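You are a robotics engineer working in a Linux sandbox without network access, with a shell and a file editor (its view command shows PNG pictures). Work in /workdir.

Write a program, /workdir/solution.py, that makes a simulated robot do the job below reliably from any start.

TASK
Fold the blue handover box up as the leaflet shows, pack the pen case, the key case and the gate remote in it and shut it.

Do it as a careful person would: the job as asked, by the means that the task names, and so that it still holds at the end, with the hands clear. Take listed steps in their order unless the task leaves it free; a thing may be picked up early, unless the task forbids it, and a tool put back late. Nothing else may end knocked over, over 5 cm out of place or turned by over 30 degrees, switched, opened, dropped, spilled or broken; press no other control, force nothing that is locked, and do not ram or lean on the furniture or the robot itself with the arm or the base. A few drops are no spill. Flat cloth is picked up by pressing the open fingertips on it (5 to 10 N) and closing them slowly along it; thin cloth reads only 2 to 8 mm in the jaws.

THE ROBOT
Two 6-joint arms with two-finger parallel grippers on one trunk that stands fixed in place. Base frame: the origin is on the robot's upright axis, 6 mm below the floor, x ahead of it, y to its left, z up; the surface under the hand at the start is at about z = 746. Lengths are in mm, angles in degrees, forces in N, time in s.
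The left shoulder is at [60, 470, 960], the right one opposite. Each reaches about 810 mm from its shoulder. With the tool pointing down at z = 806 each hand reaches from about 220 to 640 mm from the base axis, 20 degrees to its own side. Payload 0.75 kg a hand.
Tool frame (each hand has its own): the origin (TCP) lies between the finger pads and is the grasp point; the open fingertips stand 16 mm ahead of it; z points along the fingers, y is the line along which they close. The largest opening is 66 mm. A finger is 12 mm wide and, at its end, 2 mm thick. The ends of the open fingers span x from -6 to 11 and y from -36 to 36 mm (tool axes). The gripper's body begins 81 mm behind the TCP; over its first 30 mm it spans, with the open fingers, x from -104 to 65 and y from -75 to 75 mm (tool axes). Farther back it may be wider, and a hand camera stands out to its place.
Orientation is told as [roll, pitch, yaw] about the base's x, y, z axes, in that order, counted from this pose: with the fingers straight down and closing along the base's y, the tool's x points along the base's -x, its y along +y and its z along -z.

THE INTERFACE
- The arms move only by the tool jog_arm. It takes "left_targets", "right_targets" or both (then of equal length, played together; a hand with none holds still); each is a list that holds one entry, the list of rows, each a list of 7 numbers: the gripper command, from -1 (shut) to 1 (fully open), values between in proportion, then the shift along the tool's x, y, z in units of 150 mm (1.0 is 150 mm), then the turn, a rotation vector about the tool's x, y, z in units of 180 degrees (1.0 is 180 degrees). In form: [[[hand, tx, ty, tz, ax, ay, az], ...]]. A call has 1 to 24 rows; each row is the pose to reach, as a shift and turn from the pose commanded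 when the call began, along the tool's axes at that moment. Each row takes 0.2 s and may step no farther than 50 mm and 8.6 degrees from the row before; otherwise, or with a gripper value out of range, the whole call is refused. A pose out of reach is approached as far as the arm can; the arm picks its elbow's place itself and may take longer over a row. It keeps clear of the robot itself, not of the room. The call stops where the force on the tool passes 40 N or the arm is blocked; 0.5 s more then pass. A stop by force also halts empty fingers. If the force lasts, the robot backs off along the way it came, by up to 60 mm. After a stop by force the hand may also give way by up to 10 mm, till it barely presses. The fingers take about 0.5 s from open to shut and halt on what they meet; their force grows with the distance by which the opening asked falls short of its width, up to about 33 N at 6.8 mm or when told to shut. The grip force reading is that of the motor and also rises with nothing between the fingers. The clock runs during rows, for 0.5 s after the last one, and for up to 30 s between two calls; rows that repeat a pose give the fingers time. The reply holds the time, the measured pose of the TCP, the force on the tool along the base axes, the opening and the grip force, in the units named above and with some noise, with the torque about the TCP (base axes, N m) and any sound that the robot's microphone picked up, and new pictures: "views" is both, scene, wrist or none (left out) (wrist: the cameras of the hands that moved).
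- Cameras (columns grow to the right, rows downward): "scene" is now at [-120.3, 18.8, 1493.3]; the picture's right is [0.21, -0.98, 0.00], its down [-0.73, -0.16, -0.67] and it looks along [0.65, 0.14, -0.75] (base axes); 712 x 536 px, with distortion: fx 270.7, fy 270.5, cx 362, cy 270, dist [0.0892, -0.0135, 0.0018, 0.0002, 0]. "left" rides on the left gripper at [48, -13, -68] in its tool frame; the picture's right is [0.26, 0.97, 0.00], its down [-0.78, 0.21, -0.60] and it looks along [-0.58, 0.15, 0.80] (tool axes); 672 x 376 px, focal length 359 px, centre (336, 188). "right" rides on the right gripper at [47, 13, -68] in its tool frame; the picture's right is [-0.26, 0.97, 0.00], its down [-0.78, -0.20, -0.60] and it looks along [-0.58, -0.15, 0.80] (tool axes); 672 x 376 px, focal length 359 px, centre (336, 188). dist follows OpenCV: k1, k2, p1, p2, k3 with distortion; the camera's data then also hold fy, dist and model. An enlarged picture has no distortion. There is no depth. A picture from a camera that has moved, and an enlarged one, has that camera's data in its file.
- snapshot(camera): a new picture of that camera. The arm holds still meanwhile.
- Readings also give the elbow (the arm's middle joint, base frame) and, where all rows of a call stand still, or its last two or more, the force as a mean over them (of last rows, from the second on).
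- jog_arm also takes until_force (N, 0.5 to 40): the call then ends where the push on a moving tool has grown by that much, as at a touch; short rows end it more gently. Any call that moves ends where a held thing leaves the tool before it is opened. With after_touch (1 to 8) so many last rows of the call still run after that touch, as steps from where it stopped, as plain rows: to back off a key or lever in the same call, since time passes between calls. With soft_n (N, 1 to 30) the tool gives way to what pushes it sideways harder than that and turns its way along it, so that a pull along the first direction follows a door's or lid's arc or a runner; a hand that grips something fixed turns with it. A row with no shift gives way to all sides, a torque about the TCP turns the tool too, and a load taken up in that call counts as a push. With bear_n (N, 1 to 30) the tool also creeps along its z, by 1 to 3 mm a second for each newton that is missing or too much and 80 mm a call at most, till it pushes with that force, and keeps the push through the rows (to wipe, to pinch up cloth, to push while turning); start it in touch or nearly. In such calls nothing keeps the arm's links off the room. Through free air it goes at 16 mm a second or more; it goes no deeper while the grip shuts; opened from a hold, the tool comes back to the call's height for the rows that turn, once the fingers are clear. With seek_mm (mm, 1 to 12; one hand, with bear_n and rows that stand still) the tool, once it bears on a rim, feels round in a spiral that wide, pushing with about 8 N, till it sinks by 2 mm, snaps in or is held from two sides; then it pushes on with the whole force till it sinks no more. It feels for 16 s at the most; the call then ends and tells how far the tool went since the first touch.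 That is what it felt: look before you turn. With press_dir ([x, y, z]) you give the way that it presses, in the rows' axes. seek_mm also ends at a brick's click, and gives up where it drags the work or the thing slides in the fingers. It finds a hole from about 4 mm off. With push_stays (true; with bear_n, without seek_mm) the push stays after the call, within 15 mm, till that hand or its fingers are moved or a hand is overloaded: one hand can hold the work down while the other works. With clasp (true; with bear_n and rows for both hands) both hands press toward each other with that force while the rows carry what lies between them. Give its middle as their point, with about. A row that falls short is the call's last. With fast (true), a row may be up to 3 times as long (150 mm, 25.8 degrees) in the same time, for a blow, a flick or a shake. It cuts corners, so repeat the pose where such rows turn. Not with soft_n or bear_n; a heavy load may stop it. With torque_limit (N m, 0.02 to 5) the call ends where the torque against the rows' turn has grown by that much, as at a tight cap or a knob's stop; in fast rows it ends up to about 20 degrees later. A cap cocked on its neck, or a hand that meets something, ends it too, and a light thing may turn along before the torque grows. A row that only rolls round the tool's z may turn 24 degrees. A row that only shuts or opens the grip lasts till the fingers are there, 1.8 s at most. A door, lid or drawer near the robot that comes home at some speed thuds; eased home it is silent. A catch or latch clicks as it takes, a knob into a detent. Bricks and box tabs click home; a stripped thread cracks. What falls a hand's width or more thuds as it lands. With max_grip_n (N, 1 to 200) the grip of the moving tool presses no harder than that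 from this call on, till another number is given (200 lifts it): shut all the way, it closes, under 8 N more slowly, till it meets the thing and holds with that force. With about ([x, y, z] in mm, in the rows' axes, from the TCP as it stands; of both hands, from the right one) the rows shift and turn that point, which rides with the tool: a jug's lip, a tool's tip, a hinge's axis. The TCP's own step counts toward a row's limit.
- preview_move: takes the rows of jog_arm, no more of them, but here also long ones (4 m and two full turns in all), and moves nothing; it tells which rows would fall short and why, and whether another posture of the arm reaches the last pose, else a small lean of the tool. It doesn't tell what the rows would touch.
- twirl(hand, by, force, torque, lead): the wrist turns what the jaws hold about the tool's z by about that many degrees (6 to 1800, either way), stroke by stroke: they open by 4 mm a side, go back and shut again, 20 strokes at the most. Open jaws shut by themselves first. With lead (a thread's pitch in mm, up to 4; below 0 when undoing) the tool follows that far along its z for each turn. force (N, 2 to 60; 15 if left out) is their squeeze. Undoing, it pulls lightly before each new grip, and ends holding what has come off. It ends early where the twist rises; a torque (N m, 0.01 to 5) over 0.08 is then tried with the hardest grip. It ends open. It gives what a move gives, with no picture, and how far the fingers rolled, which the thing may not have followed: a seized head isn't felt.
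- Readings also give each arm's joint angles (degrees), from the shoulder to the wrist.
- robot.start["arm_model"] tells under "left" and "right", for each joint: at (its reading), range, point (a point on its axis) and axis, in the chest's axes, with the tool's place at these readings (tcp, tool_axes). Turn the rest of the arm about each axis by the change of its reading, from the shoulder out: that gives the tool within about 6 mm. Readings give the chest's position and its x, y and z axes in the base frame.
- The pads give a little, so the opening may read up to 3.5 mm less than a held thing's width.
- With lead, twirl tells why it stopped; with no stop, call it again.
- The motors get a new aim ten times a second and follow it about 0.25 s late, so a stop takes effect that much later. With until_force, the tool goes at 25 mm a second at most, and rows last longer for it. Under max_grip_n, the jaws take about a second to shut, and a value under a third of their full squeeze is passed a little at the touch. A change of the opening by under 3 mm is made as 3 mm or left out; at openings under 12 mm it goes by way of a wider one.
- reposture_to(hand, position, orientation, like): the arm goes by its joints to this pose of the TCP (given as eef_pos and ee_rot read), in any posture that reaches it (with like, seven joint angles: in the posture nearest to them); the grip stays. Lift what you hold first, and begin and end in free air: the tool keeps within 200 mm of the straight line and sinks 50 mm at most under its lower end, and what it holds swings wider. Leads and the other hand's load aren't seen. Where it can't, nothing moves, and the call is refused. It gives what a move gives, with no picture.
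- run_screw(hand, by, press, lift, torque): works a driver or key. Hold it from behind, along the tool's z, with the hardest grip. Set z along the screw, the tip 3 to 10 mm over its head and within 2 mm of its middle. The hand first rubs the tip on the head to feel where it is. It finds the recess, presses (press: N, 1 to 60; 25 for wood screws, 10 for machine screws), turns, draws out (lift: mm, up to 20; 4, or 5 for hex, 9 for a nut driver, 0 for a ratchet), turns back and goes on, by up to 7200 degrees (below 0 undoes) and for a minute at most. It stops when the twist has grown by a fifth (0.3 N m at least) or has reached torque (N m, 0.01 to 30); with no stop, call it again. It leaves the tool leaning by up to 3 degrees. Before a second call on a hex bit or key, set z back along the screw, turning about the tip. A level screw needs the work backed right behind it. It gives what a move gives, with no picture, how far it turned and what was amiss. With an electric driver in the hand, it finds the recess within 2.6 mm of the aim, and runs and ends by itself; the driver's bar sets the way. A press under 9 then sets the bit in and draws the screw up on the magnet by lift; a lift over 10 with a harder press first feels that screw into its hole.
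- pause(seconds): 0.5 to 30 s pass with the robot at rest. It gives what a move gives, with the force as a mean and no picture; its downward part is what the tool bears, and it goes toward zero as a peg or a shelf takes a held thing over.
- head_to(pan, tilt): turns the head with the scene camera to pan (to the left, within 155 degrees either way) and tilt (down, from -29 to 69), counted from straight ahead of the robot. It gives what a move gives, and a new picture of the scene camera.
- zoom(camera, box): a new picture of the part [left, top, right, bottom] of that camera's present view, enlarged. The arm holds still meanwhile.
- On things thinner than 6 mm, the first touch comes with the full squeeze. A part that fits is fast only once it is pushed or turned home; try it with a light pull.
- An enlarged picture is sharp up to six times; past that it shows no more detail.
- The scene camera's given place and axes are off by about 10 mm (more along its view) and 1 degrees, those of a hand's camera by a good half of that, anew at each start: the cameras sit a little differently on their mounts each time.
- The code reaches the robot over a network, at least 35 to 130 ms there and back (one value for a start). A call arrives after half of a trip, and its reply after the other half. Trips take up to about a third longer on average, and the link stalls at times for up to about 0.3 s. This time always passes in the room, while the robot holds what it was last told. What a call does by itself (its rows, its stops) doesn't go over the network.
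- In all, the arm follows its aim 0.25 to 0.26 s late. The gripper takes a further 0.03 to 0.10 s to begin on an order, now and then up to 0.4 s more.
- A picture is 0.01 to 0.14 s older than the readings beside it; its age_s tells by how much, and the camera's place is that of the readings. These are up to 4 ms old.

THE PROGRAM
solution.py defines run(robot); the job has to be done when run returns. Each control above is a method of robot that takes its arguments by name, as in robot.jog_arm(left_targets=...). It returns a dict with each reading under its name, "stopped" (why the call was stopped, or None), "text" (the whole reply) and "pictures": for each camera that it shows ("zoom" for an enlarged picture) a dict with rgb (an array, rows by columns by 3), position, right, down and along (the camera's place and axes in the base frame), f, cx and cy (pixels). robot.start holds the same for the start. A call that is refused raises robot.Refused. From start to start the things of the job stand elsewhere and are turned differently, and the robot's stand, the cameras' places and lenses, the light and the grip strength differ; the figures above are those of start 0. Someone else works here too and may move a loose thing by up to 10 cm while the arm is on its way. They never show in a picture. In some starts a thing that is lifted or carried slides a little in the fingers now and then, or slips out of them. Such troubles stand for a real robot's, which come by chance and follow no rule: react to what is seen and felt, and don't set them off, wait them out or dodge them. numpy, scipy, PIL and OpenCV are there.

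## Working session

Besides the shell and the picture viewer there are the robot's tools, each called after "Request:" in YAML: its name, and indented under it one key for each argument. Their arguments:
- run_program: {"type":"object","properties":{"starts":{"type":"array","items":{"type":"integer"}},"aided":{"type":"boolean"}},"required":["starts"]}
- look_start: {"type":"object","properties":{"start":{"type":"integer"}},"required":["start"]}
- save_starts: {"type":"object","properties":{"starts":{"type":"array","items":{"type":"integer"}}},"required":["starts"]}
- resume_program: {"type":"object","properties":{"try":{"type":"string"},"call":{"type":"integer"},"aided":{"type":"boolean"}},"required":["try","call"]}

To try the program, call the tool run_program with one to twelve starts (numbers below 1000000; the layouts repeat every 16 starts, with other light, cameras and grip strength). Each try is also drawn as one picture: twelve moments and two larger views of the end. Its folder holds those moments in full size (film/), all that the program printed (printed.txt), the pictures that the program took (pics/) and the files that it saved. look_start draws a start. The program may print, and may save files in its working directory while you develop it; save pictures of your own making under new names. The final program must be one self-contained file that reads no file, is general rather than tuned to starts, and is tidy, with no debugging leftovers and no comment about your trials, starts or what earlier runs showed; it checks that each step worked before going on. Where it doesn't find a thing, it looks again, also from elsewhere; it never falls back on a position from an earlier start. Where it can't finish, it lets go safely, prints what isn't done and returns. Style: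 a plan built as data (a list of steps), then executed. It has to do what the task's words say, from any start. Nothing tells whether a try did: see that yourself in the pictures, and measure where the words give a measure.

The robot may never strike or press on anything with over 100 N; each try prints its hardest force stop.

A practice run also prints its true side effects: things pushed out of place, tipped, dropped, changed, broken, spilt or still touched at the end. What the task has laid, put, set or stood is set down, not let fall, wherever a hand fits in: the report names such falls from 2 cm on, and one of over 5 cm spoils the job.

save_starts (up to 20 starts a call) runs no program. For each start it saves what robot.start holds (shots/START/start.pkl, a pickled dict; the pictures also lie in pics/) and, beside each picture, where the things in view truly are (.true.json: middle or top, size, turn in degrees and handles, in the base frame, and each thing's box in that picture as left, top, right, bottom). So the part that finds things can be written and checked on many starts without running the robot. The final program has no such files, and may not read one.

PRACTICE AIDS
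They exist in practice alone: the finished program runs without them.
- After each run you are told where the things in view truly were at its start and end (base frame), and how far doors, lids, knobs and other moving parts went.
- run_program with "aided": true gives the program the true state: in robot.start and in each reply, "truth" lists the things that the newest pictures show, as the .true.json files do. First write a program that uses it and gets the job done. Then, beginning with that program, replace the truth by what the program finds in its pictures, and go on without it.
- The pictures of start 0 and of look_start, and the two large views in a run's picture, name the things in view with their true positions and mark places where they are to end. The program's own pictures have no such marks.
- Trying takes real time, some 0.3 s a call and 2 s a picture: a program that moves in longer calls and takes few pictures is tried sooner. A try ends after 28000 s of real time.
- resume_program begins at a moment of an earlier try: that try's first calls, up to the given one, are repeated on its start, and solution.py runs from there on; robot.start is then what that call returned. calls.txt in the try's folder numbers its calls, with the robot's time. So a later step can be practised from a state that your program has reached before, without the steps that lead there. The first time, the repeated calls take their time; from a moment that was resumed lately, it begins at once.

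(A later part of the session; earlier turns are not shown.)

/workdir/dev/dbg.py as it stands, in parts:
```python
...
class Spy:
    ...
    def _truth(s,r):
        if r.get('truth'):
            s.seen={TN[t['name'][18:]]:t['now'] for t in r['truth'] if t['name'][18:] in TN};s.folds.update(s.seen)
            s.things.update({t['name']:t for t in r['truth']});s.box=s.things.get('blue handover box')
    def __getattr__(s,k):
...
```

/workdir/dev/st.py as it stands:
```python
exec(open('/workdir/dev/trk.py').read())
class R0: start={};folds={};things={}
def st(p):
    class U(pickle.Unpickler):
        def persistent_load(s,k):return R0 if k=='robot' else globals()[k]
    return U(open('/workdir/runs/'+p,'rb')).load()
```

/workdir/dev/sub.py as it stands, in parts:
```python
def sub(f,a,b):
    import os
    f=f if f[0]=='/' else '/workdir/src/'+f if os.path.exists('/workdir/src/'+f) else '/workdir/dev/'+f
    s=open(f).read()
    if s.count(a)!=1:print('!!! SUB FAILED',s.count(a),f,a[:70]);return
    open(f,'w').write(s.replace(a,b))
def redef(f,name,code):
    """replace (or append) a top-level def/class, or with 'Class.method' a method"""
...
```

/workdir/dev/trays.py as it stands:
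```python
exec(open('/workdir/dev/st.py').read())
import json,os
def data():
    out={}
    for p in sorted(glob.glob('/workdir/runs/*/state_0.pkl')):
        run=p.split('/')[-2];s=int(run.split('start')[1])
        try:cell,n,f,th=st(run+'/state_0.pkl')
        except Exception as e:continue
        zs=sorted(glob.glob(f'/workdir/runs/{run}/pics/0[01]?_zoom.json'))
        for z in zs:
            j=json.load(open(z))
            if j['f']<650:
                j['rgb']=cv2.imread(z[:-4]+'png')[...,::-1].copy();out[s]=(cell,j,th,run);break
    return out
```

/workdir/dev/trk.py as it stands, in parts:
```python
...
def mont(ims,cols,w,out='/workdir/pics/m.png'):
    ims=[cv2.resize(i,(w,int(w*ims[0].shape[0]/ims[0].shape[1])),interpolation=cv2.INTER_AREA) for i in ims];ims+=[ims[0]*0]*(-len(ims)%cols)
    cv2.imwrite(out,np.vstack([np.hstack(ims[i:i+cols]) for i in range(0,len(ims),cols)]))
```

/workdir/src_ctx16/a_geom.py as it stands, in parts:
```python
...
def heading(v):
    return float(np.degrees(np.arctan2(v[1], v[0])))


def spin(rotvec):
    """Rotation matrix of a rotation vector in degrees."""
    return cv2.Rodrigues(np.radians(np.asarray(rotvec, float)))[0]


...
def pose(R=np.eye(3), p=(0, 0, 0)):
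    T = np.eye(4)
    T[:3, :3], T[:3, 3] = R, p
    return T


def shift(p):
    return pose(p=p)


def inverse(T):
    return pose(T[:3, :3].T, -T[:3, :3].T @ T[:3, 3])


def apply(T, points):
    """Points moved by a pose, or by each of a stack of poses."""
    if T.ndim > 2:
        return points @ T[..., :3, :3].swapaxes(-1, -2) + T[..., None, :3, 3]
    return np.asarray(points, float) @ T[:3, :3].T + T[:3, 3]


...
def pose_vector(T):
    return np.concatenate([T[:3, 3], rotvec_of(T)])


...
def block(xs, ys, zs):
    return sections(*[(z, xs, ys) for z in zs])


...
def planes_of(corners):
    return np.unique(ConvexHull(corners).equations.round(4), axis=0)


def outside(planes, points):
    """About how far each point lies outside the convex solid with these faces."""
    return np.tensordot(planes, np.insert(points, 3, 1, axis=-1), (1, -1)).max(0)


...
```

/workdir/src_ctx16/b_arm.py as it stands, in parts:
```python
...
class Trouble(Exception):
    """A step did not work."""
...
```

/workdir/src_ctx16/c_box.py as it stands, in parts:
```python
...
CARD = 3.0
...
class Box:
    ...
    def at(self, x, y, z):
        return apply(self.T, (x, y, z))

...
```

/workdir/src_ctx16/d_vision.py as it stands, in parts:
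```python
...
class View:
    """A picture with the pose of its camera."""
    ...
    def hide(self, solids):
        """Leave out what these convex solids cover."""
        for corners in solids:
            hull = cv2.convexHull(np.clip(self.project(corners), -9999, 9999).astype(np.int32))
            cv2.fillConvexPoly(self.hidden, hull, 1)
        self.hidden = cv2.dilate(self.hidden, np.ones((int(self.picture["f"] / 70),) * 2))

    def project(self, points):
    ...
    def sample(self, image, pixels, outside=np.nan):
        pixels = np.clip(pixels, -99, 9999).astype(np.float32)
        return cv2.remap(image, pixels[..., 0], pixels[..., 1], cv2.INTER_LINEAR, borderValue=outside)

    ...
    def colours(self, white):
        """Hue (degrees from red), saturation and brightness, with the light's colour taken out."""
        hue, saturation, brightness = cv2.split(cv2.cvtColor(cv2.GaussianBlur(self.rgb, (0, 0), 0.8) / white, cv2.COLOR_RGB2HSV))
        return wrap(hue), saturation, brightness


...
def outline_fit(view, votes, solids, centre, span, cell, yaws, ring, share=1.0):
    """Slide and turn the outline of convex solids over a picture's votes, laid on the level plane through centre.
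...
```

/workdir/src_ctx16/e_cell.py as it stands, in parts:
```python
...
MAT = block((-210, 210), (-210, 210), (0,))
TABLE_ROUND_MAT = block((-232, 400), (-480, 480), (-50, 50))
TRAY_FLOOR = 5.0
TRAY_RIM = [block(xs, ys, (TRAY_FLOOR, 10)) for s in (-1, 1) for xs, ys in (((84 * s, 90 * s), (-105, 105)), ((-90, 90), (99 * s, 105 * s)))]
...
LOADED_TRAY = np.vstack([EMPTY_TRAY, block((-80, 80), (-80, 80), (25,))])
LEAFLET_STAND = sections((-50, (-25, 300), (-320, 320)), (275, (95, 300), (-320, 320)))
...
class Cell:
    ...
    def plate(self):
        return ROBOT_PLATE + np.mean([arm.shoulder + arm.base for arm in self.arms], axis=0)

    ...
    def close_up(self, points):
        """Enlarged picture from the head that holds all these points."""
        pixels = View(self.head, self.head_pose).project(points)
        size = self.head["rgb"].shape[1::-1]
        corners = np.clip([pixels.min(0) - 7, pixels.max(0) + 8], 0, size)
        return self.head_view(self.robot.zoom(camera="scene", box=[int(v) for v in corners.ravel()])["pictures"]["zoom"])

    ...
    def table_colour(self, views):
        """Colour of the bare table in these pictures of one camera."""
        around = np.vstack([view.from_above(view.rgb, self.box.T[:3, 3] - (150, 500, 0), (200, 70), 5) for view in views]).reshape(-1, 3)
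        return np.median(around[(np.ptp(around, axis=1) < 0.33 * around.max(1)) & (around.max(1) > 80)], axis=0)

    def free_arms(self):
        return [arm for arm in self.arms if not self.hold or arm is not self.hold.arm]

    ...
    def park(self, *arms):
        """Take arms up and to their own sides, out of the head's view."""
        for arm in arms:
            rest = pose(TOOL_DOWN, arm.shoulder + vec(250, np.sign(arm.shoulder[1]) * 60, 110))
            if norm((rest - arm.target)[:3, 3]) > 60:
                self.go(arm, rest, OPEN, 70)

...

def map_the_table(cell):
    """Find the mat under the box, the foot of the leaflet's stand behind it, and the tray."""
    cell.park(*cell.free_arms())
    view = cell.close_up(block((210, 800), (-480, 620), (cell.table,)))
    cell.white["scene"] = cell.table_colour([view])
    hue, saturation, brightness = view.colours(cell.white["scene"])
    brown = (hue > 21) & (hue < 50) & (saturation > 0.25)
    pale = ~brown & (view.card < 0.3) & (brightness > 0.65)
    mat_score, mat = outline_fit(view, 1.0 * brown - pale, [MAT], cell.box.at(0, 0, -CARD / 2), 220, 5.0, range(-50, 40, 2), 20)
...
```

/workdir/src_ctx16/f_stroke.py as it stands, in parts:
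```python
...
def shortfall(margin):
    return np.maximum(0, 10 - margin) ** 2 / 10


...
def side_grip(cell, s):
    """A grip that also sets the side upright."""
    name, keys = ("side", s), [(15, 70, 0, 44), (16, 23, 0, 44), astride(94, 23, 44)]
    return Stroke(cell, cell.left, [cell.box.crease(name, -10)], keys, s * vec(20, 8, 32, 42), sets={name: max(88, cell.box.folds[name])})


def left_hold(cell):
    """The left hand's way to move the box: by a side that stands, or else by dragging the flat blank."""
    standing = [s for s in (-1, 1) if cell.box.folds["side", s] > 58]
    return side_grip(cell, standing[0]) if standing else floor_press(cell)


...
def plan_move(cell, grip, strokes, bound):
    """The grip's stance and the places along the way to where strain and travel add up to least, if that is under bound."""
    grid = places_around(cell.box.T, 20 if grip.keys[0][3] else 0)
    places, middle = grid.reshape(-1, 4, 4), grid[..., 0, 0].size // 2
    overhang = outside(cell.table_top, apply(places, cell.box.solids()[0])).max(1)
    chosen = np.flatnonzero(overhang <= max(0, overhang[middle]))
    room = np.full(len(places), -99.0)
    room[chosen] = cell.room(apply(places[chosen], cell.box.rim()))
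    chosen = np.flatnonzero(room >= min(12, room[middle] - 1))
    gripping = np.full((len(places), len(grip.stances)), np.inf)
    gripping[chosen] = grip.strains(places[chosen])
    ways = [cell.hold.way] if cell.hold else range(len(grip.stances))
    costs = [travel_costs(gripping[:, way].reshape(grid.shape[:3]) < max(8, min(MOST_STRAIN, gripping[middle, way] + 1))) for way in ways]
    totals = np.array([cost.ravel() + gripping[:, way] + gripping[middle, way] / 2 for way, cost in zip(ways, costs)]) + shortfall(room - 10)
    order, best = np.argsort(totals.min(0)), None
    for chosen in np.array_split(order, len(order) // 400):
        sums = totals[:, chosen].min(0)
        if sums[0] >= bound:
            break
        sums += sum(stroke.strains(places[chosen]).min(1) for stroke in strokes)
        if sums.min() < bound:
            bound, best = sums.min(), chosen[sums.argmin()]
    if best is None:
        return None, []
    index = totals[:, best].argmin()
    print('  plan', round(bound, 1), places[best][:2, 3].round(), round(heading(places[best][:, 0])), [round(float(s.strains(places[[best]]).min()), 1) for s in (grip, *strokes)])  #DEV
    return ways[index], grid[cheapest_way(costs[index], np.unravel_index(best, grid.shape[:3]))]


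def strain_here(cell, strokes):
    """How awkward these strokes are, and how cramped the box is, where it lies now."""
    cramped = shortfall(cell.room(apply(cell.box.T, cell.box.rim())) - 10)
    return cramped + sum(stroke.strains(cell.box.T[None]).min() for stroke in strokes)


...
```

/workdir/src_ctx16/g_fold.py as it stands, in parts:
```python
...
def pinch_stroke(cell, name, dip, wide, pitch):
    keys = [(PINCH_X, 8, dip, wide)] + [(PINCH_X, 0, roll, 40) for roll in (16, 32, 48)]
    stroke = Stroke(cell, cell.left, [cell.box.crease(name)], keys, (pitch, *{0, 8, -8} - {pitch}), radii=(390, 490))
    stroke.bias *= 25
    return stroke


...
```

View /workdir/runs/107_start63/pics/012_zoom.png

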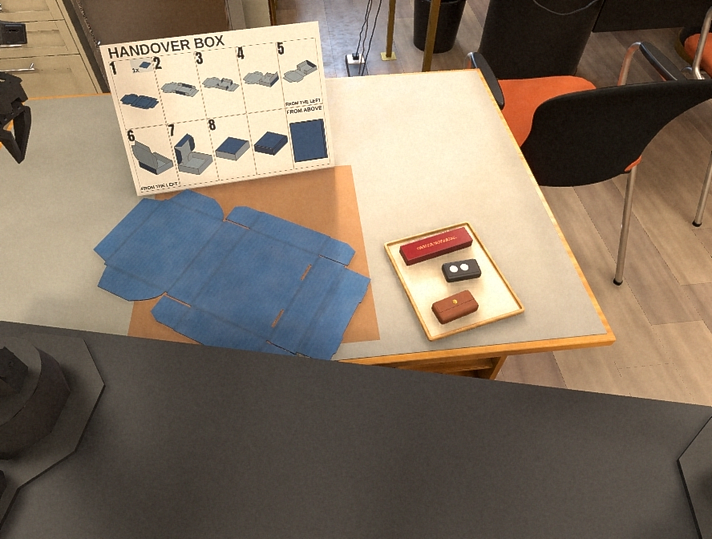

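```bash
cd /workdir; bash dev/ed.sh <<'E'
redef('e_cell.py','map_the_table','''
def find_mat(cell, view, hue, saturation, brightness):
    """Pose of the brown mat under the box, with x away from the robot."""
    brown = (hue > 21) & (hue < 50) & (saturation > 0.2)
    pale = ~brown & (view.card < 0.3) & (brightness > 0.65)
    score, mat = outline_fit(view, 1.0 * brown - pale, [MAT], cell.box.at(0, 0, -CARD / 2), 220, 5.0, range(-50, 40, 2), 20)
    print('map', round(score, 2), mat[:2, 3], round(heading(mat[:, 0])))  #DEV
    if score < 0.1:
        raise Trouble("the mat was not found")
    pixels = view.project(apply(mat, MAT_GRID))
    brown, hue, saturation = [view.sample(np.float32(image), pixels, 0) for image in (brown, hue, saturation)]
    # The table's rim is brown too, so the mat's near edge is taken from the mat's own shade.
    own = (brown > 0.9) & (np.abs(hue - np.median(hue[brown > 0.9])) < 3.5) & (saturation < np.median(saturation[brown > 0.9]) + 0.09)
    return mat @ shift(X * (208 + MAT_GRID[binary_opening(own, np.ones((3, 3)))][:, 0].min(initial=-165)))


def find_stand(view, mat, saturation):
    """Pose of the foot of the leaflet's stand: the longest straight edge at which the mat's colour ends behind the box."""
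    def edge(T):
        pixels = view.project(apply(T, np.insert(np.mgrid[-6:7:12, -200:201:4].T, 2, 0, axis=2)))
        before, behind = view.sample(saturation, pixels, 0).T
        return (np.clip(before - behind, 0, 0.15) * (view.sample(view.card, pixels, 1).max(1) < 0.3)).sum() + 0.01 * (before - behind).sum()

    return max((mat @ pose(spin(Z * turn)) @ shift(X * foot) for turn in range(-15, 16) for foot in range(100, 230, 2)), key=edge)


def find_tray(view, mat, hue, saturation):
    """Glare bleaches the tray's rim, but it stays a line of stronger yellow than what lies beside it."""
    rim = (cv2.morphologyEx(saturation, cv2.MORPH_TOPHAT, np.ones((9, 9))) > 0.04) & (hue > 18) & (hue < 75)
    score, tray = outline_fit(view, 2.0 * rim - 1, TRAY_RIM, mat[:3, 3], 560, 3.0, range(0, 180, 3), 6)
    print('tray', round(score, 2), tray[:2, 3], round(heading(tray[:, 0])))  #DEV
    if score < 0.3:
        raise Trouble("the tray was not found")
    return tray


def map_the_table(cell):
    """Find the mat, the leaflet's stand behind it and the tray, to keep the hands and the box clear of those two."""
    cell.park(*cell.free_arms())
    view = cell.close_up(block((210, 800), (-480, 620), (cell.table,)))
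    cell.white["scene"] = cell.table_colour([view])
    hue, saturation, brightness = view.colours(cell.white["scene"])
    mat = find_mat(cell, view, hue, saturation, brightness)
    cell.tray, cell.table_top = find_tray(view, mat, hue, saturation), planes_of(apply(mat, TABLE_ROUND_MAT))
    cell.obstacles["tray"] = planes_of(apply(cell.tray, LOADED_TRAY))
    cell.obstacles["stand"] = planes_of(apply(find_stand(view, mat, saturation), LEAFLET_STAND))
    cell.dbg = mat, find_stand(view, mat, saturation); print('mat', mat[:2, 3], 'stand', pose_vector(inverse(mat) @ cell.dbg[1])[[0, 5]])  #DEV
''')
sub('e_cell.py','''TABLE_ROUND_MAT =''','''MAT_GRID = np.insert(np.mgrid[-212:213:4, -208:209:4].T, 2, 0, axis=2)
TABLE_ROUND_MAT =''')
E
cat > /tmp/t5.py <<'E'
exec(open('/workdir/dev/trays.py').read())
import contextlib
D=data();ims=[];last=-1
for s in sorted(D,key=lambda s:(s%16,s)):
    cell,pic,th,run=D[s]
    def cu(p):
        view=View(pic,cell.head_pose);view.hide([cell.plate()]);return view
    cell.close_up=cu;cell.park=lambda *a:None
    with contextlib.redirect_stdout(io.StringIO()):map_the_table(cell)
    mat,S=cell.dbg;b=th['blue handover box'];W=pose(spin(Z*b['yaw']),b['centre'])@inverse(cell.box.T)
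    if s%16!=last:print()
    last=s%16
    print(f"{s}: {(W@mat)[0,3]:.0f},{(W@mat)[1,3]:.0f},{heading((W@mat)[:,0]):.0f} st {(W@S)[:3,3]@(W@S)[:3,0]-(W@S)[:3,0]@b['centre']:.0f},{heading((W@S)[:,0]):.0f}",end=' | ')
    if s in (63,59,57,61,65,76,72,62,22,1,2,74):
        v=cu(0);k=2.2
        g=np.insert(np.mgrid[300:-300:-k,300:-300:-k].transpose(1,2,0),2,0,axis=2)
        im=v.sample(v.rgb,v.project(apply(mat,g)),0)[...,::-1].astype(np.uint8).copy()
        P=lambda x,y:(int((300-y)/k),int((300-x)/k))
        im[np.abs(apply(inverse(S)@mat,g)[...,0])<1.2]=(255,0,255)
        cv2.rectangle(im,P(210,210),P(-210,-210),(0,255,0),1);cv2.line(im,P(-232,420),P(-232,-520),(0,0,255),1);cv2.putText(im,str(s),(3,260),0,.6,(0,255,255),2)
        ims.append(im)
mont(ims,4,273)
E
python3 /tmp/t5.py
```

```text
0: 533,200,3 st 264,9 | 16: 533,195,3 st 263,9 | 48: 533,199,2 st 264,9 | 64: 533,195,3 st 263,9 | 
1: 604,178,-33 st 276,-34 | 17: 423,224,10 st 276,11 | 49: 423,222,10 st 276,11 | 65: 419,222,10 st 275,10 | 
2: 431,196,1 st 233,1 | 18: 481,196,2 st 233,1 | 50: 485,196,1 st 233,1 | 
3: 458,179,0 st 272,-1 | 19: 461,179,1 st 273,-0 | 35: 502,125,4 st 273,-1 | 51: 458,178,2 st 272,-1 | 
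4: 473,113,-2 st 244,-1 | 52: 472,113,-2 st 243,-1 | 
5: 433,249,-2 st 227,-3 | 21: 480,198,-1 st 226,-2 | 53: 429,248,-3 st 227,-3 | 69: 433,249,-1 st 227,-2 | 
6: 503,273,1 st 221,5 | 22: 447,119,3 st 220,5 | 38: 446,119,3 st 221,4 | 54: 442,119,3 st 224,5 | 
7: 474,35,-3 st 280,1 | 23: 474,35,-3 st 280,1 | 55: 474,35,-3 st 278,1 | 71: 474,36,-2 st 280,2 | 
8: 493,264,8 st 228,8 | 24: 491,264,8 st 227,9 | 56: 493,265,10 st 227,9 | 72: 493,265,10 st 227,9 | 
9: 437,178,1 st 267,-4 | 57: 437,179,-0 st 268,-4 | 
10: 502,234,15 st 284,16 | 26: 498,233,16 st 283,16 | 42: 502,233,15 st 283,16 | 58: 502,233,15 st 283,16 | 74: 502,233,15 st 283,16 | 
11: 494,113,7 st 184,1 | 27: 494,113,7 st 184,1 | 59: 494,113,7 st 184,1 | 
12: 463,163,12 st 291,13 | 28: 476,161,17 st 292,14 | 60: 462,167,11 st 292,14 | 76: 472,161,16 st 291,13 | 
13: 540,224,-5 st 291,-11 | 29: 540,224,-5 st 289,-11 | 61: 593,270,-5 st 291,-11 | 
14: 518,-14,-15 st 319,-18 | 30: 518,-15,-16 st 319,-19 | 62: 518,-16,-15 st 319,-19 | 
15: 417,253,15 st 260,17 | 31: 418,249,15 st 262,18 | 63: 417,253,15 st 263,18 | 
```

View /workdir/pics/m.png

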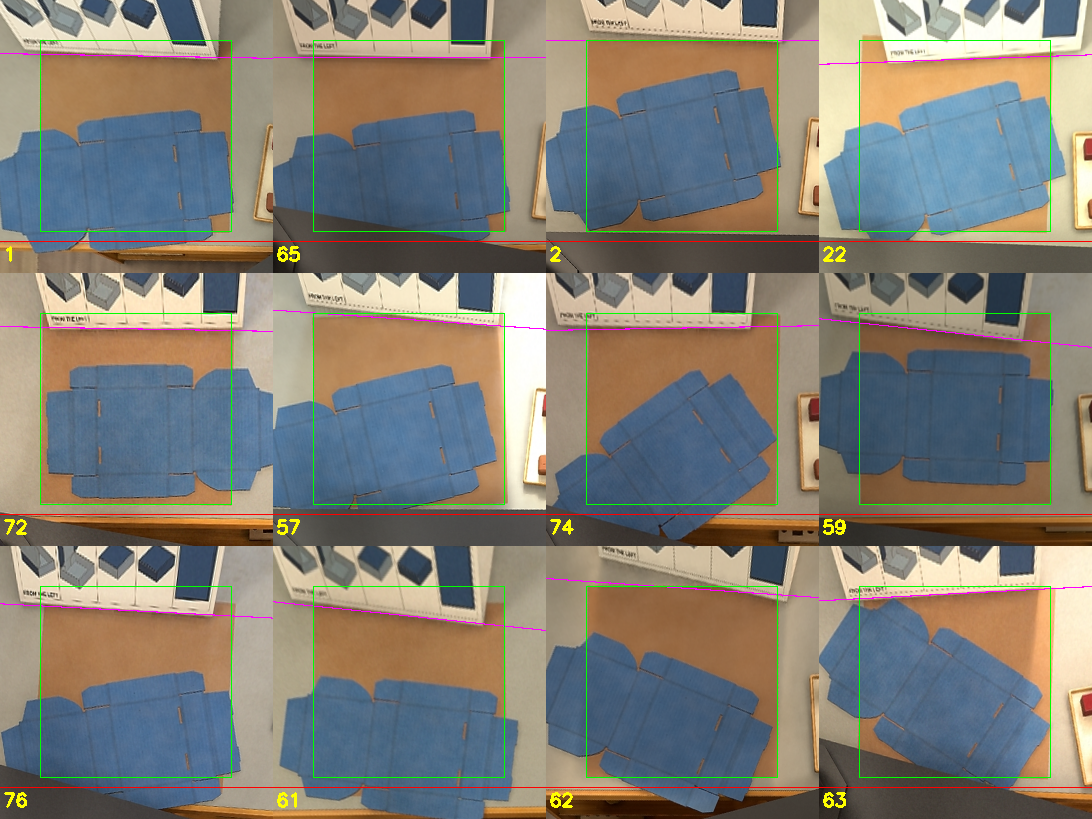

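```bash
cd /workdir; bash dev/ed.sh <<'E'
redef('e_cell.py','Cell.room','''
    def gaps(self, points):
        """How far these points, or each set in a stack of them, stay from each of the things round the box."""
        return np.array([outside(planes, points).min(-1) for planes in self.obstacles.values()])

    def room(self, points):
        return self.gaps(points).min(0, initial=99.0)
''')
sub('f_stroke.py','''    room = np.full(len(places), -99.0)
    room[chosen] = cell.room(apply(places[chosen], cell.box.rim()))
    chosen = np.flatnonzero(room >= min(12, room[middle] - 1))
''','''    gaps = np.full((len(places), len(cell.obstacles)), -99.0)
    gaps[chosen] = cell.gaps(apply(places[chosen], cell.box.rim())).T
    chosen = np.flatnonzero((gaps >= np.minimum(12, gaps[middle] - 1)).all(1))
''')
sub('f_stroke.py','''for way, cost in zip(ways, costs)]) + shortfall(room - 10)''','''for way, cost in zip(ways, costs)]) + shortfall(gaps.min(1) - 10)''')
E
for s in 61 71 74 72 69; do echo "## $s"; grep -B5 -A1 '^While' runs/107_start$s/log.txt | grep -v 'trouble tip' | tr -s ' ' | cut -c1-170; done
```

```text
## 61
[56 99s] look 494/508 [440. 191.] -12 
 stroke left 0 1 0 0.9
[60 108s] pressed -2.5 tip [-89.2 -1.1 3. ] F [-2.5 2.1 23.8] w 64.1 0.1 box[440, 181, 738],-13,t0 
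[63 112s] pinched -2.1 tip [-91. -0.6 2.8] F [-1.1 -0.5 28.1] w 53.8 10.1 box[439, 181, 738],-13,t0 
 TXT 65 stopped in row 2 (left hand): the force on the tool passed its limit at 42 N (the readings are from after the stop); the commanded pose is now the measured one
While trying to raise the first side: the left arm was stopped
[72 123s] look 577/591 [441. 191.] -12 L=1.1
 stroke left 0 1 0 0.8
[76 133s] pressed -2.7 tip [-87.5 -1.5 2.9] F [ 0.3 -0.3 21.8] w 65.9 0.0 box[441, 181, 738],-12,t0 
[79 136s] pinched -2.2 tip [-90.6 -0.2 2.8] F [-3.8 0.6 23.5] w 55.6 10.1 box[439, 182, 738],-13,t0 
 TXT 81 stopped in row 2 (left hand): the force on the tool passed its limit at 42 N (the readings are from after the stop); the commanded pose is now the measured one
While trying to raise the first side: the left arm was stopped
--
[154 285s] clamp tip [-87.9 -13.2 28.2] F [-0.8 0.4 2.6] w 1.9 26.2 box[465, 179, 738],-12,t0 L=93.2
[160 296s] look FAILED 214/450 [479. 191.] 58 L=88.1(66.1)
[162 301s] look 354/646 [479. 191.] 58 
 stroke left 0 1 0 0.1
[165 308s] look FAILED 89/234 [481. 199.] 60 L=88.7(66.1)
While trying to crease the first side well: the box was moved
--
[855] sight key case scene 0.9 [ 508.3 -190.3 729.6] 78 inbox [-139.1 -273.3] true (array([ 506., -194., 741.]), 76.0)
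 transfer 40 -1 4.5 right 0
[858] sight key case right 0.94 [ 505.3 -190.8 729.6] 77 inbox [-142. -272.3] true (array([ 506., -194., 741.]), 76.0)
[860 1825s] picked tip [-138.9 -268.7 12.8] F [-3.9 0.5 2.7] w 37.3 20.4 box[498, 106, 738],28,t0 
 TXT 862 stopped in row 1 (right hand): the held thing left the tool; the commanded pose is now the measured one
While trying to pack the key case: the key case is not in the hand
## 71
[185 392s] look 526/557 [374. 143.] 40 R=14.6(14.8)
 stroke left 0 -1 0 0.0
[187 396s] pressed 0.6 tip [88. -0.5 2.2] F [-0.1 -0.7 21.4] w 63.6 1.0 box[381, 144, 743],40,t0 R=14.8
[189 399s] pinched 0.6 tip [90.1 0.2 2.3] F [-0.2 -5.1 20.4] w 53.0 14.6 box[382, 144, 743],40,t0 
 TXT 190 stopped in row 7 (left hand): the force on the tool passed its limit at 40 N (the readings are from after the stop); the commanded pose is now the measured one
While trying to raise the second side: the left arm was stopped
## 74
[161 328s] look 553/575 [432. 229.] 50 R=12.0(13.1)
 stroke left 0 -1 0 0.0
[164 333s] pressed 0.6 tip [88.4 0.6 1.5] F [-1. 0.4 21.6] w 63.7 0.4 box[427, 212, 740],49,t0 R=13.1
[166 335s] pinched 0.3 tip [89. 0.8 1.1] F [ 1. -7.3 23.1] w 54.0 14.5 box[427, 212, 740],49,t0 
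 TXT 167 stopped in row 6 (left hand): the force on the tool passed its limit at 40 N (the readings are from after the stop); the commanded pose is now the measured one
While trying to raise the second side: the left arm was stopped
## 72
[371 883s] look 449/473 [419. 78.] 31 L=86.1(86.7) I=7.7(1.4)
 stroke left -15 -1 0 0.4
[377 894s] look 527/570 [426. 81.] 30 I=7.5(1.4)
 stroke right -25 1 0 0.3
 TXT 387 stopped in row 20 (right hand): the arm was blocked; the commanded pose is now the measured one
While trying to crease the front wall's top: the right arm was stopped
--
 transfer 0 1 0.0 right 0
[659] sight key case right 0.91 [ 471.4 -148.5 743.1] -75 inbox [ 40.8 -169.4] true (array([ 479., -148., 752.]), -76.0)
[661 1560s] picked tip [ 40.7 -170.8 9.4] F [1.4 1.2 3.9] w 37.3 23.7 box[390, 23, 743],10,t0 
 TXT 662 stopped in row 3 (right hand): the held thing left the tool; the commanded pose is now the measured one
 TXT 663 stopped in row 1 (right hand): the held thing left the tool; the commanded pose is now the measured one
While trying to pack the key case: the key case is not in the hand
## 69
[429 1029s] rolled -43,33 x2.9 tip [ -7.1 -38. 67.5] F [-9.8 -9. 22.6] w 41.4 0.0 box[373, 173, 739],29,t0 LF=106.8 RF=107.9 F=80.7 T=88.2
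[430 1030s] rolled -52,23 x2.2 tip [ -6.9 -39.3 61.9] F [-4.4 -4. 21.7] w 31.5 0.0 box[373, 173, 739],29,t0 L=86.7 LF=108.6 RF=115.7 F=88.4 T=82.4
[431 1032s] rolled -64,17 x0.7 tip [ -6.4 -52.2 58.2] F [-2.3 -1.8 21.6] w 16.3 0.0 box[373, 173, 739],29,t0 LF=106.3 F=90.4 T=80.4
[432 1034s] rolled -73,16 x-0.8 tip [ -5. -61.6 57.1] F [-4.3 -3.5 21.4] w 9.5 3.1 box[373, 173, 739],29,t0 LF=97.9 RF=113.1 F=87.7 T=81.5 I=10.7
[433 1036s] clamp tip [ -4.5 -66.5 56.8] F [ 1. 3.2 22.9] w 0.0 23.5 box[373, 173, 739],29,t0 R=87.7 LF=96.3
While trying to roll the inner wall over into its slots: the right hand missed the card
```

```bash
cd /workdir; sed -n 1,175p src/g_fold.py
```

```text
# ---------------------------------------------------------------- folding

PINCH_X = 5.0


def set_down(arm, stance, x, height, roll, opening):
    """Lower the inner fingertip onto the card and press it. Returns the stance at the height felt."""
    arm.follow(stance.path((x, height, roll, opening), (x, 8, roll, opening), spacing=6) + stance.path(
        *[(x, z, roll, opening) for z in (8, 4, 2, 0)], (x, 0, roll, opening, 18)))
    note(CELL[0], f'pressed {stance.roll(arm):.1f}', arm, stance.inner)  #DEV
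    if stance.tip(arm)[2] > 9:
        raise Trouble("a finger came down on raised card")
    return stance.moved(shift(Z * np.clip(stance.tip(arm)[2], -4, 4)))


def pinch(arm, stance, dip, wide, span, squeeze, roll, turn):
    """Press the floor with one finger, pinch the side's edge with the other and roll it up."""
    x, lean, press = PINCH_X, dip, min(28, 12 + squeeze)
    for _ in range(2 if dip else 1):
        arm.follow(stance.path(*[(x, 0, lean, wide, press)] * 3))
        lean += np.clip(dip - stance.roll(arm), -1.2, 2)
    closing = stance.path((x, 0, lean, wide, press), (x, 0, lean, span + x, press))
    for goal in closing:
        goal.opening = span - 3.5
    arm.follow(closing, max_grip_n=squeeze)
    note(CELL[0], f'pinched {stance.roll(arm):.1f}', arm, stance.inner)  #DEV
    rolling = stance.path((x, 0, lean, arm.opening, press, 3), (x, 0, roll, arm.opening, press - roll / 6, 3))
    for goal in rolling:
        goal.opening = arm.grip
    arm.follow(rolling, turn=turn)


def pinch_up(arm, stance, dip, wide, span, squeeze, roll, turn, wait):
    """Roll a side up by its edge and give its crease time. Returns whether the pinch held."""
    x = PINCH_X
    if roll < 20:
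        # A first small lift leaves the edge clear of the table, where the pad gets a better hold on it.
        pinch(arm, stance, dip, wide, span, squeeze, 0, turn)
        arm.follow(stance.path((x, 0, 0, arm.opening, 20), (x, 0, 0, wide, 20)))
    pinch(arm, stance, dip, wide, span, squeeze, roll, turn)
    held = arm.reply[arm.side + "_finger_force"] > 2
    arm.hold(wait if held else 0.5)
    note(CELL[0], f'held {stance.roll(arm):.1f}', arm, stance.inner)  #DEV
    arm.ease(0.7, 0.45)
    arm.follow(stance.path((x, 0, roll, arm.opening, 8), (x, 0, roll - 9, wide, 2), (x, 3, 0, wide), (x, 8, 0, wide)))
    return held


def crease_over(arm, stance, wide):
    """Press the floor with one finger, shut the jaws on the raised side and bend it past upright."""
    x = PINCH_X
    arm.follow(stance.path((x, 0, 0, wide, 15), (x, 0, 0, 0, 15)), max_grip_n=200)
    note(CELL[0], 'shut', arm, stance.inner)  #DEV
    if arm.opening < 5:
        arm.follow(stance.path((x, 0, 0, 0, 15), (x, 0, 32, 0, 10)), turn=2.5)
        arm.hold(4)
        note(CELL[0], f'over {stance.roll(arm):.1f}', arm, stance.inner)  #DEV
        arm.follow(stance.path((x, 0, 32, 0, 10), (x, 0, 0, x, 3)))
    arm.follow(stance.path((x, 0, 0, x, 3), (x, 0, -3, x + 18), (x + 4, 12, -3, x + 26)))
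    arm.move(shift(Z * 55) @ arm.target, pace=12)


# Lean and squeeze of the hand, tried in turn when the pinch pops off the card's edge: for a raised side, and for a flat one.
PINCHES = [(0, 17), (0, 21), (0, 14)], [(0, 11), (0, 17), (-8, 14), (0, 8), (8, 14)]


def pinch_stroke(cell, name, dip, wide, pitch):
    keys = [(PINCH_X, 8, dip, wide)] + [(PINCH_X, 0, roll, 40) for roll in (16, 32, 48)]
    stroke = Stroke(cell, cell.left, [cell.box.crease(name)], keys, (pitch, *{0, 8, -8} - {pitch}), radii=(390, 490))
    stroke.bias *= 25
    return stroke


def order_sides(cell):
    """Begin with the side that is easier to get at; once it stands, the box can be moved by it."""
    cell.look()
    cell.sides.sort(key=lambda name: pinch_stroke(cell, name, 0, OPEN, 0).strains(cell.box.T[None]).min() + name[1] / 2)


def raise_side(cell, number):
    """Work a side up in stages, since the card takes a set only by and by."""
    name, arm, held, high_rolls = cell.sides[number], cell.left, False, 0
    pinches = [list(choices) for choices in PINCHES]
    for _ in range(25):
        rest = max(0.0, cell.angle(name, -3, 99))
        if rest > 58:
            return
        span, flat = SIDE_H * (cos(rest) - 0.09 * sin(rest)), bool(rest < 6)
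        pitch, squeeze = pinches[flat][0]
        dip, wide = -125 / span * flat, min(OPEN, span + (13 if rest < 32 else 19))
        stroke = pinch_stroke(cell, name, dip, wide, pitch)
        place_for(cell, left_hold(cell), stroke)
        stance = set_down(arm, stroke.begin(), *stroke.keys[0])
        if rest >= (32 if high_rolls > 1 else 45):
            crease_over(arm, stance, wide)
            continue
        stage = (47, 3, 6) if rest > 7 else (25, 1.5, 5) if held else (16, 1, 8)
        held = pinch_up(arm, stance, dip, wide, span, squeeze, *stage)
        high_rolls += rest > 7 and (held or rest > 25)
        if not held:
            pinches[flat].append(pinches[flat].pop(0))
    raise Trouble("the side does not stay up")


def overbend_side(cell, number):
    """Grip a raised side and bend it far over the floor, so that it will rest nearly upright."""
    name, arm = cell.sides[number], cell.left
    rest = cell.angle(name, 45, 99)
    keys = [astride(rest, 70, 36), astride(rest, 34, 36)]
    keys += [(*astride(angle, 34, 0), 0.18 * (angle - rest)) for angle in np.linspace(rest, 145, 7)]
    stroke = Stroke(cell, arm, [cell.box.crease(name)], keys)
    place_for(cell, left_hold(cell), stroke)
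    stance = stroke.begin()
    arm.follow(stance.path(*keys[:2], spacing=6))
    arm.settle(1)
    clamp(arm)
    arm.follow(stance.path(*keys[2:]))
    arm.hold(10)
    note(cell, f'overbent {stance.roll(arm):.1f}', arm, stance.inner)  #DEV
    arm.follow(stance.path(*keys[:3:-1], astride(88, 34, 0), spacing=6))
    arm.jaws(30, 3)
    arm.withdraw(45)
    cell.box = cell.box.folded({("front ear", name[1]): -8.0, ("back ear", name[1]): -8.0})
    if cell.angle(name, 45, 99) < 79:
        raise Trouble("the side leans out")


def ear_stroke(cell, name, most):
    """Stroke with one finger standing on the floor, while the other one closes and turns toward it and takes the ear along."""
    box, arm = Box(np.eye(4), cell.box.folds), cell.left
    rest, card, others = box.folds[name], box.raised_points(), box.raised_points(carried_by(name))
    hinge = vec(name[1] * SIDE_X, PANELS[name][1][1], CARD / 2)
    along, inward = -Y * np.sign(hinge[1]), -X * name[1]
    sense = np.cross(inward, along)[2]

    def frame(end, radius):
        return pose(spin(Z * heading(inward)), hinge + radius * (inward * sin(end) - along * cos(end)))

    def merit(plan):
        start, end, radius = plan
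        stances = [Pivot(frame(end, radius), inner=inner) for inner in (1, -1)]
        room = min(7, *[arm.clearance(card, stance.pose(0, 0, sense * start, OPEN), OPEN) for stance in stances])
        room += min(0, arm.clearance(others, stances[0].pose(0, 0, sense * end, 3), 3)) / 8
        return min(end, rest + 95) + 12 * room + 0.3 * radius

    def sound(plan):
        """Whether the moving finger meets the ear, and the standing one keeps out of the floor's slots."""
        start, end, radius = plan
        return 17 < radius * cos(end - rest) + OPEN * sin(start - rest) < 44 and abs(frame(end, radius)[1, 3] - SLOTS[0][:, 1].mean()) > 10

    start, end, radius = max(filter(sound, itertools.product(rest + np.arange(0, 30, 7), range(most, 69, -10), (40, 45, 50))), key=merit)
    print('  ear plan', round(start), end, radius, round(arm.clearance(card, Pivot(frame(end, radius)).pose(0, 0, sense * start, OPEN), OPEN), 1))  #DEV
    keys = [(0, 62, sense * start, OPEN), *np.linspace((0, 0, sense * start, OPEN, 18), (0, 0, sense * end, 3, 18), 5)]
    return Stroke(cell, arm, [frame(end, radius)], keys, radii=(330, 520), kind=Pivot)


def sweep_ear(stroke):
    arm, keys = stroke.arm, stroke.keys
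    stance = set_down(arm, stroke.begin(), *keys[0])
    arm.follow(stance.path(*keys[1:], spacing=4), max_grip_n=200)
    arm.hold(8)
    note(CELL[0], 'swept', arm, stance.inner)  #DEV
    arm.follow(stance.path(*[(*key[:4], 8) for key in keys[:1:-1]], spacing=5), turn=6)
    arm.move(shift(Z * 65) @ arm.target, pace=12)


def turn_ear_in(cell, name, least, most):
    for count in range(6):
        cell.look({("side", name[1]): (60, 99), name: (-15, 120)})
        if cell.box.folds[name] > least - max(0, count - 2):
            return
        stroke = ear_stroke(cell, name, most)
        place_for(cell, left_hold(cell), stroke)
```

```bash
cd /workdir; cat > dev/final.sh <<'E'
#!/bin/bash
cd /workdir; cat src/*.py | grep -v '#DEV' > solution.py; python3 -m py_compile solution.py && python3 - <<'P'
import ast,re,collections,builtins
src=open('/workdir/solution.py').read();t=ast.parse(src)
words=collections.Counter(re.findall(r'[A-Za-z_]\w*',src))
names=set()
for n in ast.walk(t):
    if isinstance(n,(ast.FunctionDef,ast.ClassDef)):names.add(n.name)
    if isinstance(n,ast.Name) and isinstance(n.ctx,ast.Store):names.add(n.id)
    if isinstance(n,ast.Attribute) and isinstance(n.ctx,ast.Store):names.add(n.attr)
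    if isinstance(n,ast.arg):names.add(n.arg)
    if isinstance(n,ast.alias):names.add(n.asname or n.name)
print('once:',[n for n in names if words[n]<2])
print('undefined:',{n.id for n in ast.walk(t) if isinstance(n,ast.Name) and n.id not in names and not hasattr(builtins,n.id)})
for f in ast.walk(t):
    if isinstance(f,ast.FunctionDef):
        st={n.id for n in ast.walk(f) if isinstance(n,ast.Name) and isinstance(n.ctx,ast.Store)}|{a.arg for a in f.args.args}
        ld={n.id for n in ast.walk(f) if isinstance(n,ast.Name) and isinstance(n.ctx,ast.Load)}
        if st-ld-{'_','self'}:print('unused in',f.name,st-ld-{'_','self'})
L=src.split('\n');print(len(L),'lines; longest',max(map(len,L)),'; over 140:',sum(len(l)>140 for l in L))
P
E
bash dev/final.sh; cat dev/dry.sh; head -30 solution.py
```

```text
once: ['LID_L', 'INNER_H', 'FLAP_H', 'TOP_W']
undefined: {'trouble'}
2207 lines; longest 148 ; over 140: 6
export OMP_NUM_THREADS=1; cd /workdir; (python3 dev/dry.py $1 > /tmp/d1.txt 2>&1 &  python3 dev/dry.py $2 > /tmp/d2.txt 2>&1; wait); cat /tmp/d1.txt /tmp/d2.txt | sed -E 's/plan [012]\.[0-9] \[[^]]*\] -?[0-9]+ \[[^]]*\];? ?//g; s/transfer -?[0-9]+ -?1 [012]\.[0-9]* right 0//' | sed -E "s#dip -?[0-9.]+ -?[0-9.]+ *##g; s#stroke left -?[08] -?1 0 0\.[0-9];? ?##g; s#ear plan[^;]*;?##g" | grep -vE '^[0-9]+ [a-z_]+ [0-9]+s *$' | cut -c1-220
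import itertools
import re

import cv2
import numpy as np
from scipy.ndimage import binary_fill_holes, binary_opening, grey_erosion
from scipy.optimize import least_squares
from scipy.spatial import ConvexHull
from scipy.spatial.transform import Rotation

# ---------------------------------------------------------------- poses

X, Y, Z = np.eye(3)
TOOL_DOWN = np.diag([-1.0, 1.0, -1.0])


def vec(*values):
    return np.array(values, float)


def norm(v):
    return float(np.linalg.norm(v))


def unit(v):
    v = np.asarray(v, float)
    return v / (np.linalg.norm(v, axis=-1, keepdims=True) + 1e-12)


def sin(degrees):
```

```bash
cd /workdir; python3 - <<'E' 2>&1 | tail -20
exec(open('/workdir/dev/trays.py').read())
D=data()
for s,state in ((63,4),(59,13)):
    c0,pic,th,run=D[s]
    def cu(p):
        view=View(pic,c0.head_pose);view.hide([c0.plate()]);return view
    c0.close_up=cu;c0.park=lambda *a:None;map_the_table(c0)
    cell=st(f'107_start{s}/state_{state}.pkl')[0]
    for fixed in (0,1):
        if fixed:cell.obstacles.update(stand=c0.obstacles['stand'],tray=c0.obstacles['tray']);cell.table_top=c0.table_top
        stroke=pinch_stroke(cell,cell.sides[0],-2.5,64,0) if s==63 else side_grip(cell,1)
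        way,places=plan_move(cell,left_hold(cell),[stroke],strain_here(cell,[stroke])+1);print(s,fixed,strain_here(cell,[stroke]),way,len(places))
E
```

```text
map 0.24 [415.2 250. ] 16
tray 0.56 [ 410.9 -119.8] 117
mat [422.9 252.2] stand [195.7   3. ]
  plan 428.3 [255. 455.] -17 [0.4, 25.8]
63 0 516.384834821028 3 16
  plan 4.6 [330. 185.] -17 [0.0, 4.0]
63 1 45.272190184277406 0 4
map 0.19 [495.9 135.9] 8
tray 0.56 [ 474.9 -236.1] 102
mat [495.9 135.9] stand [167.1  -6. ]
59 0 0.0 None 0
59 1 0.0 None 0
```

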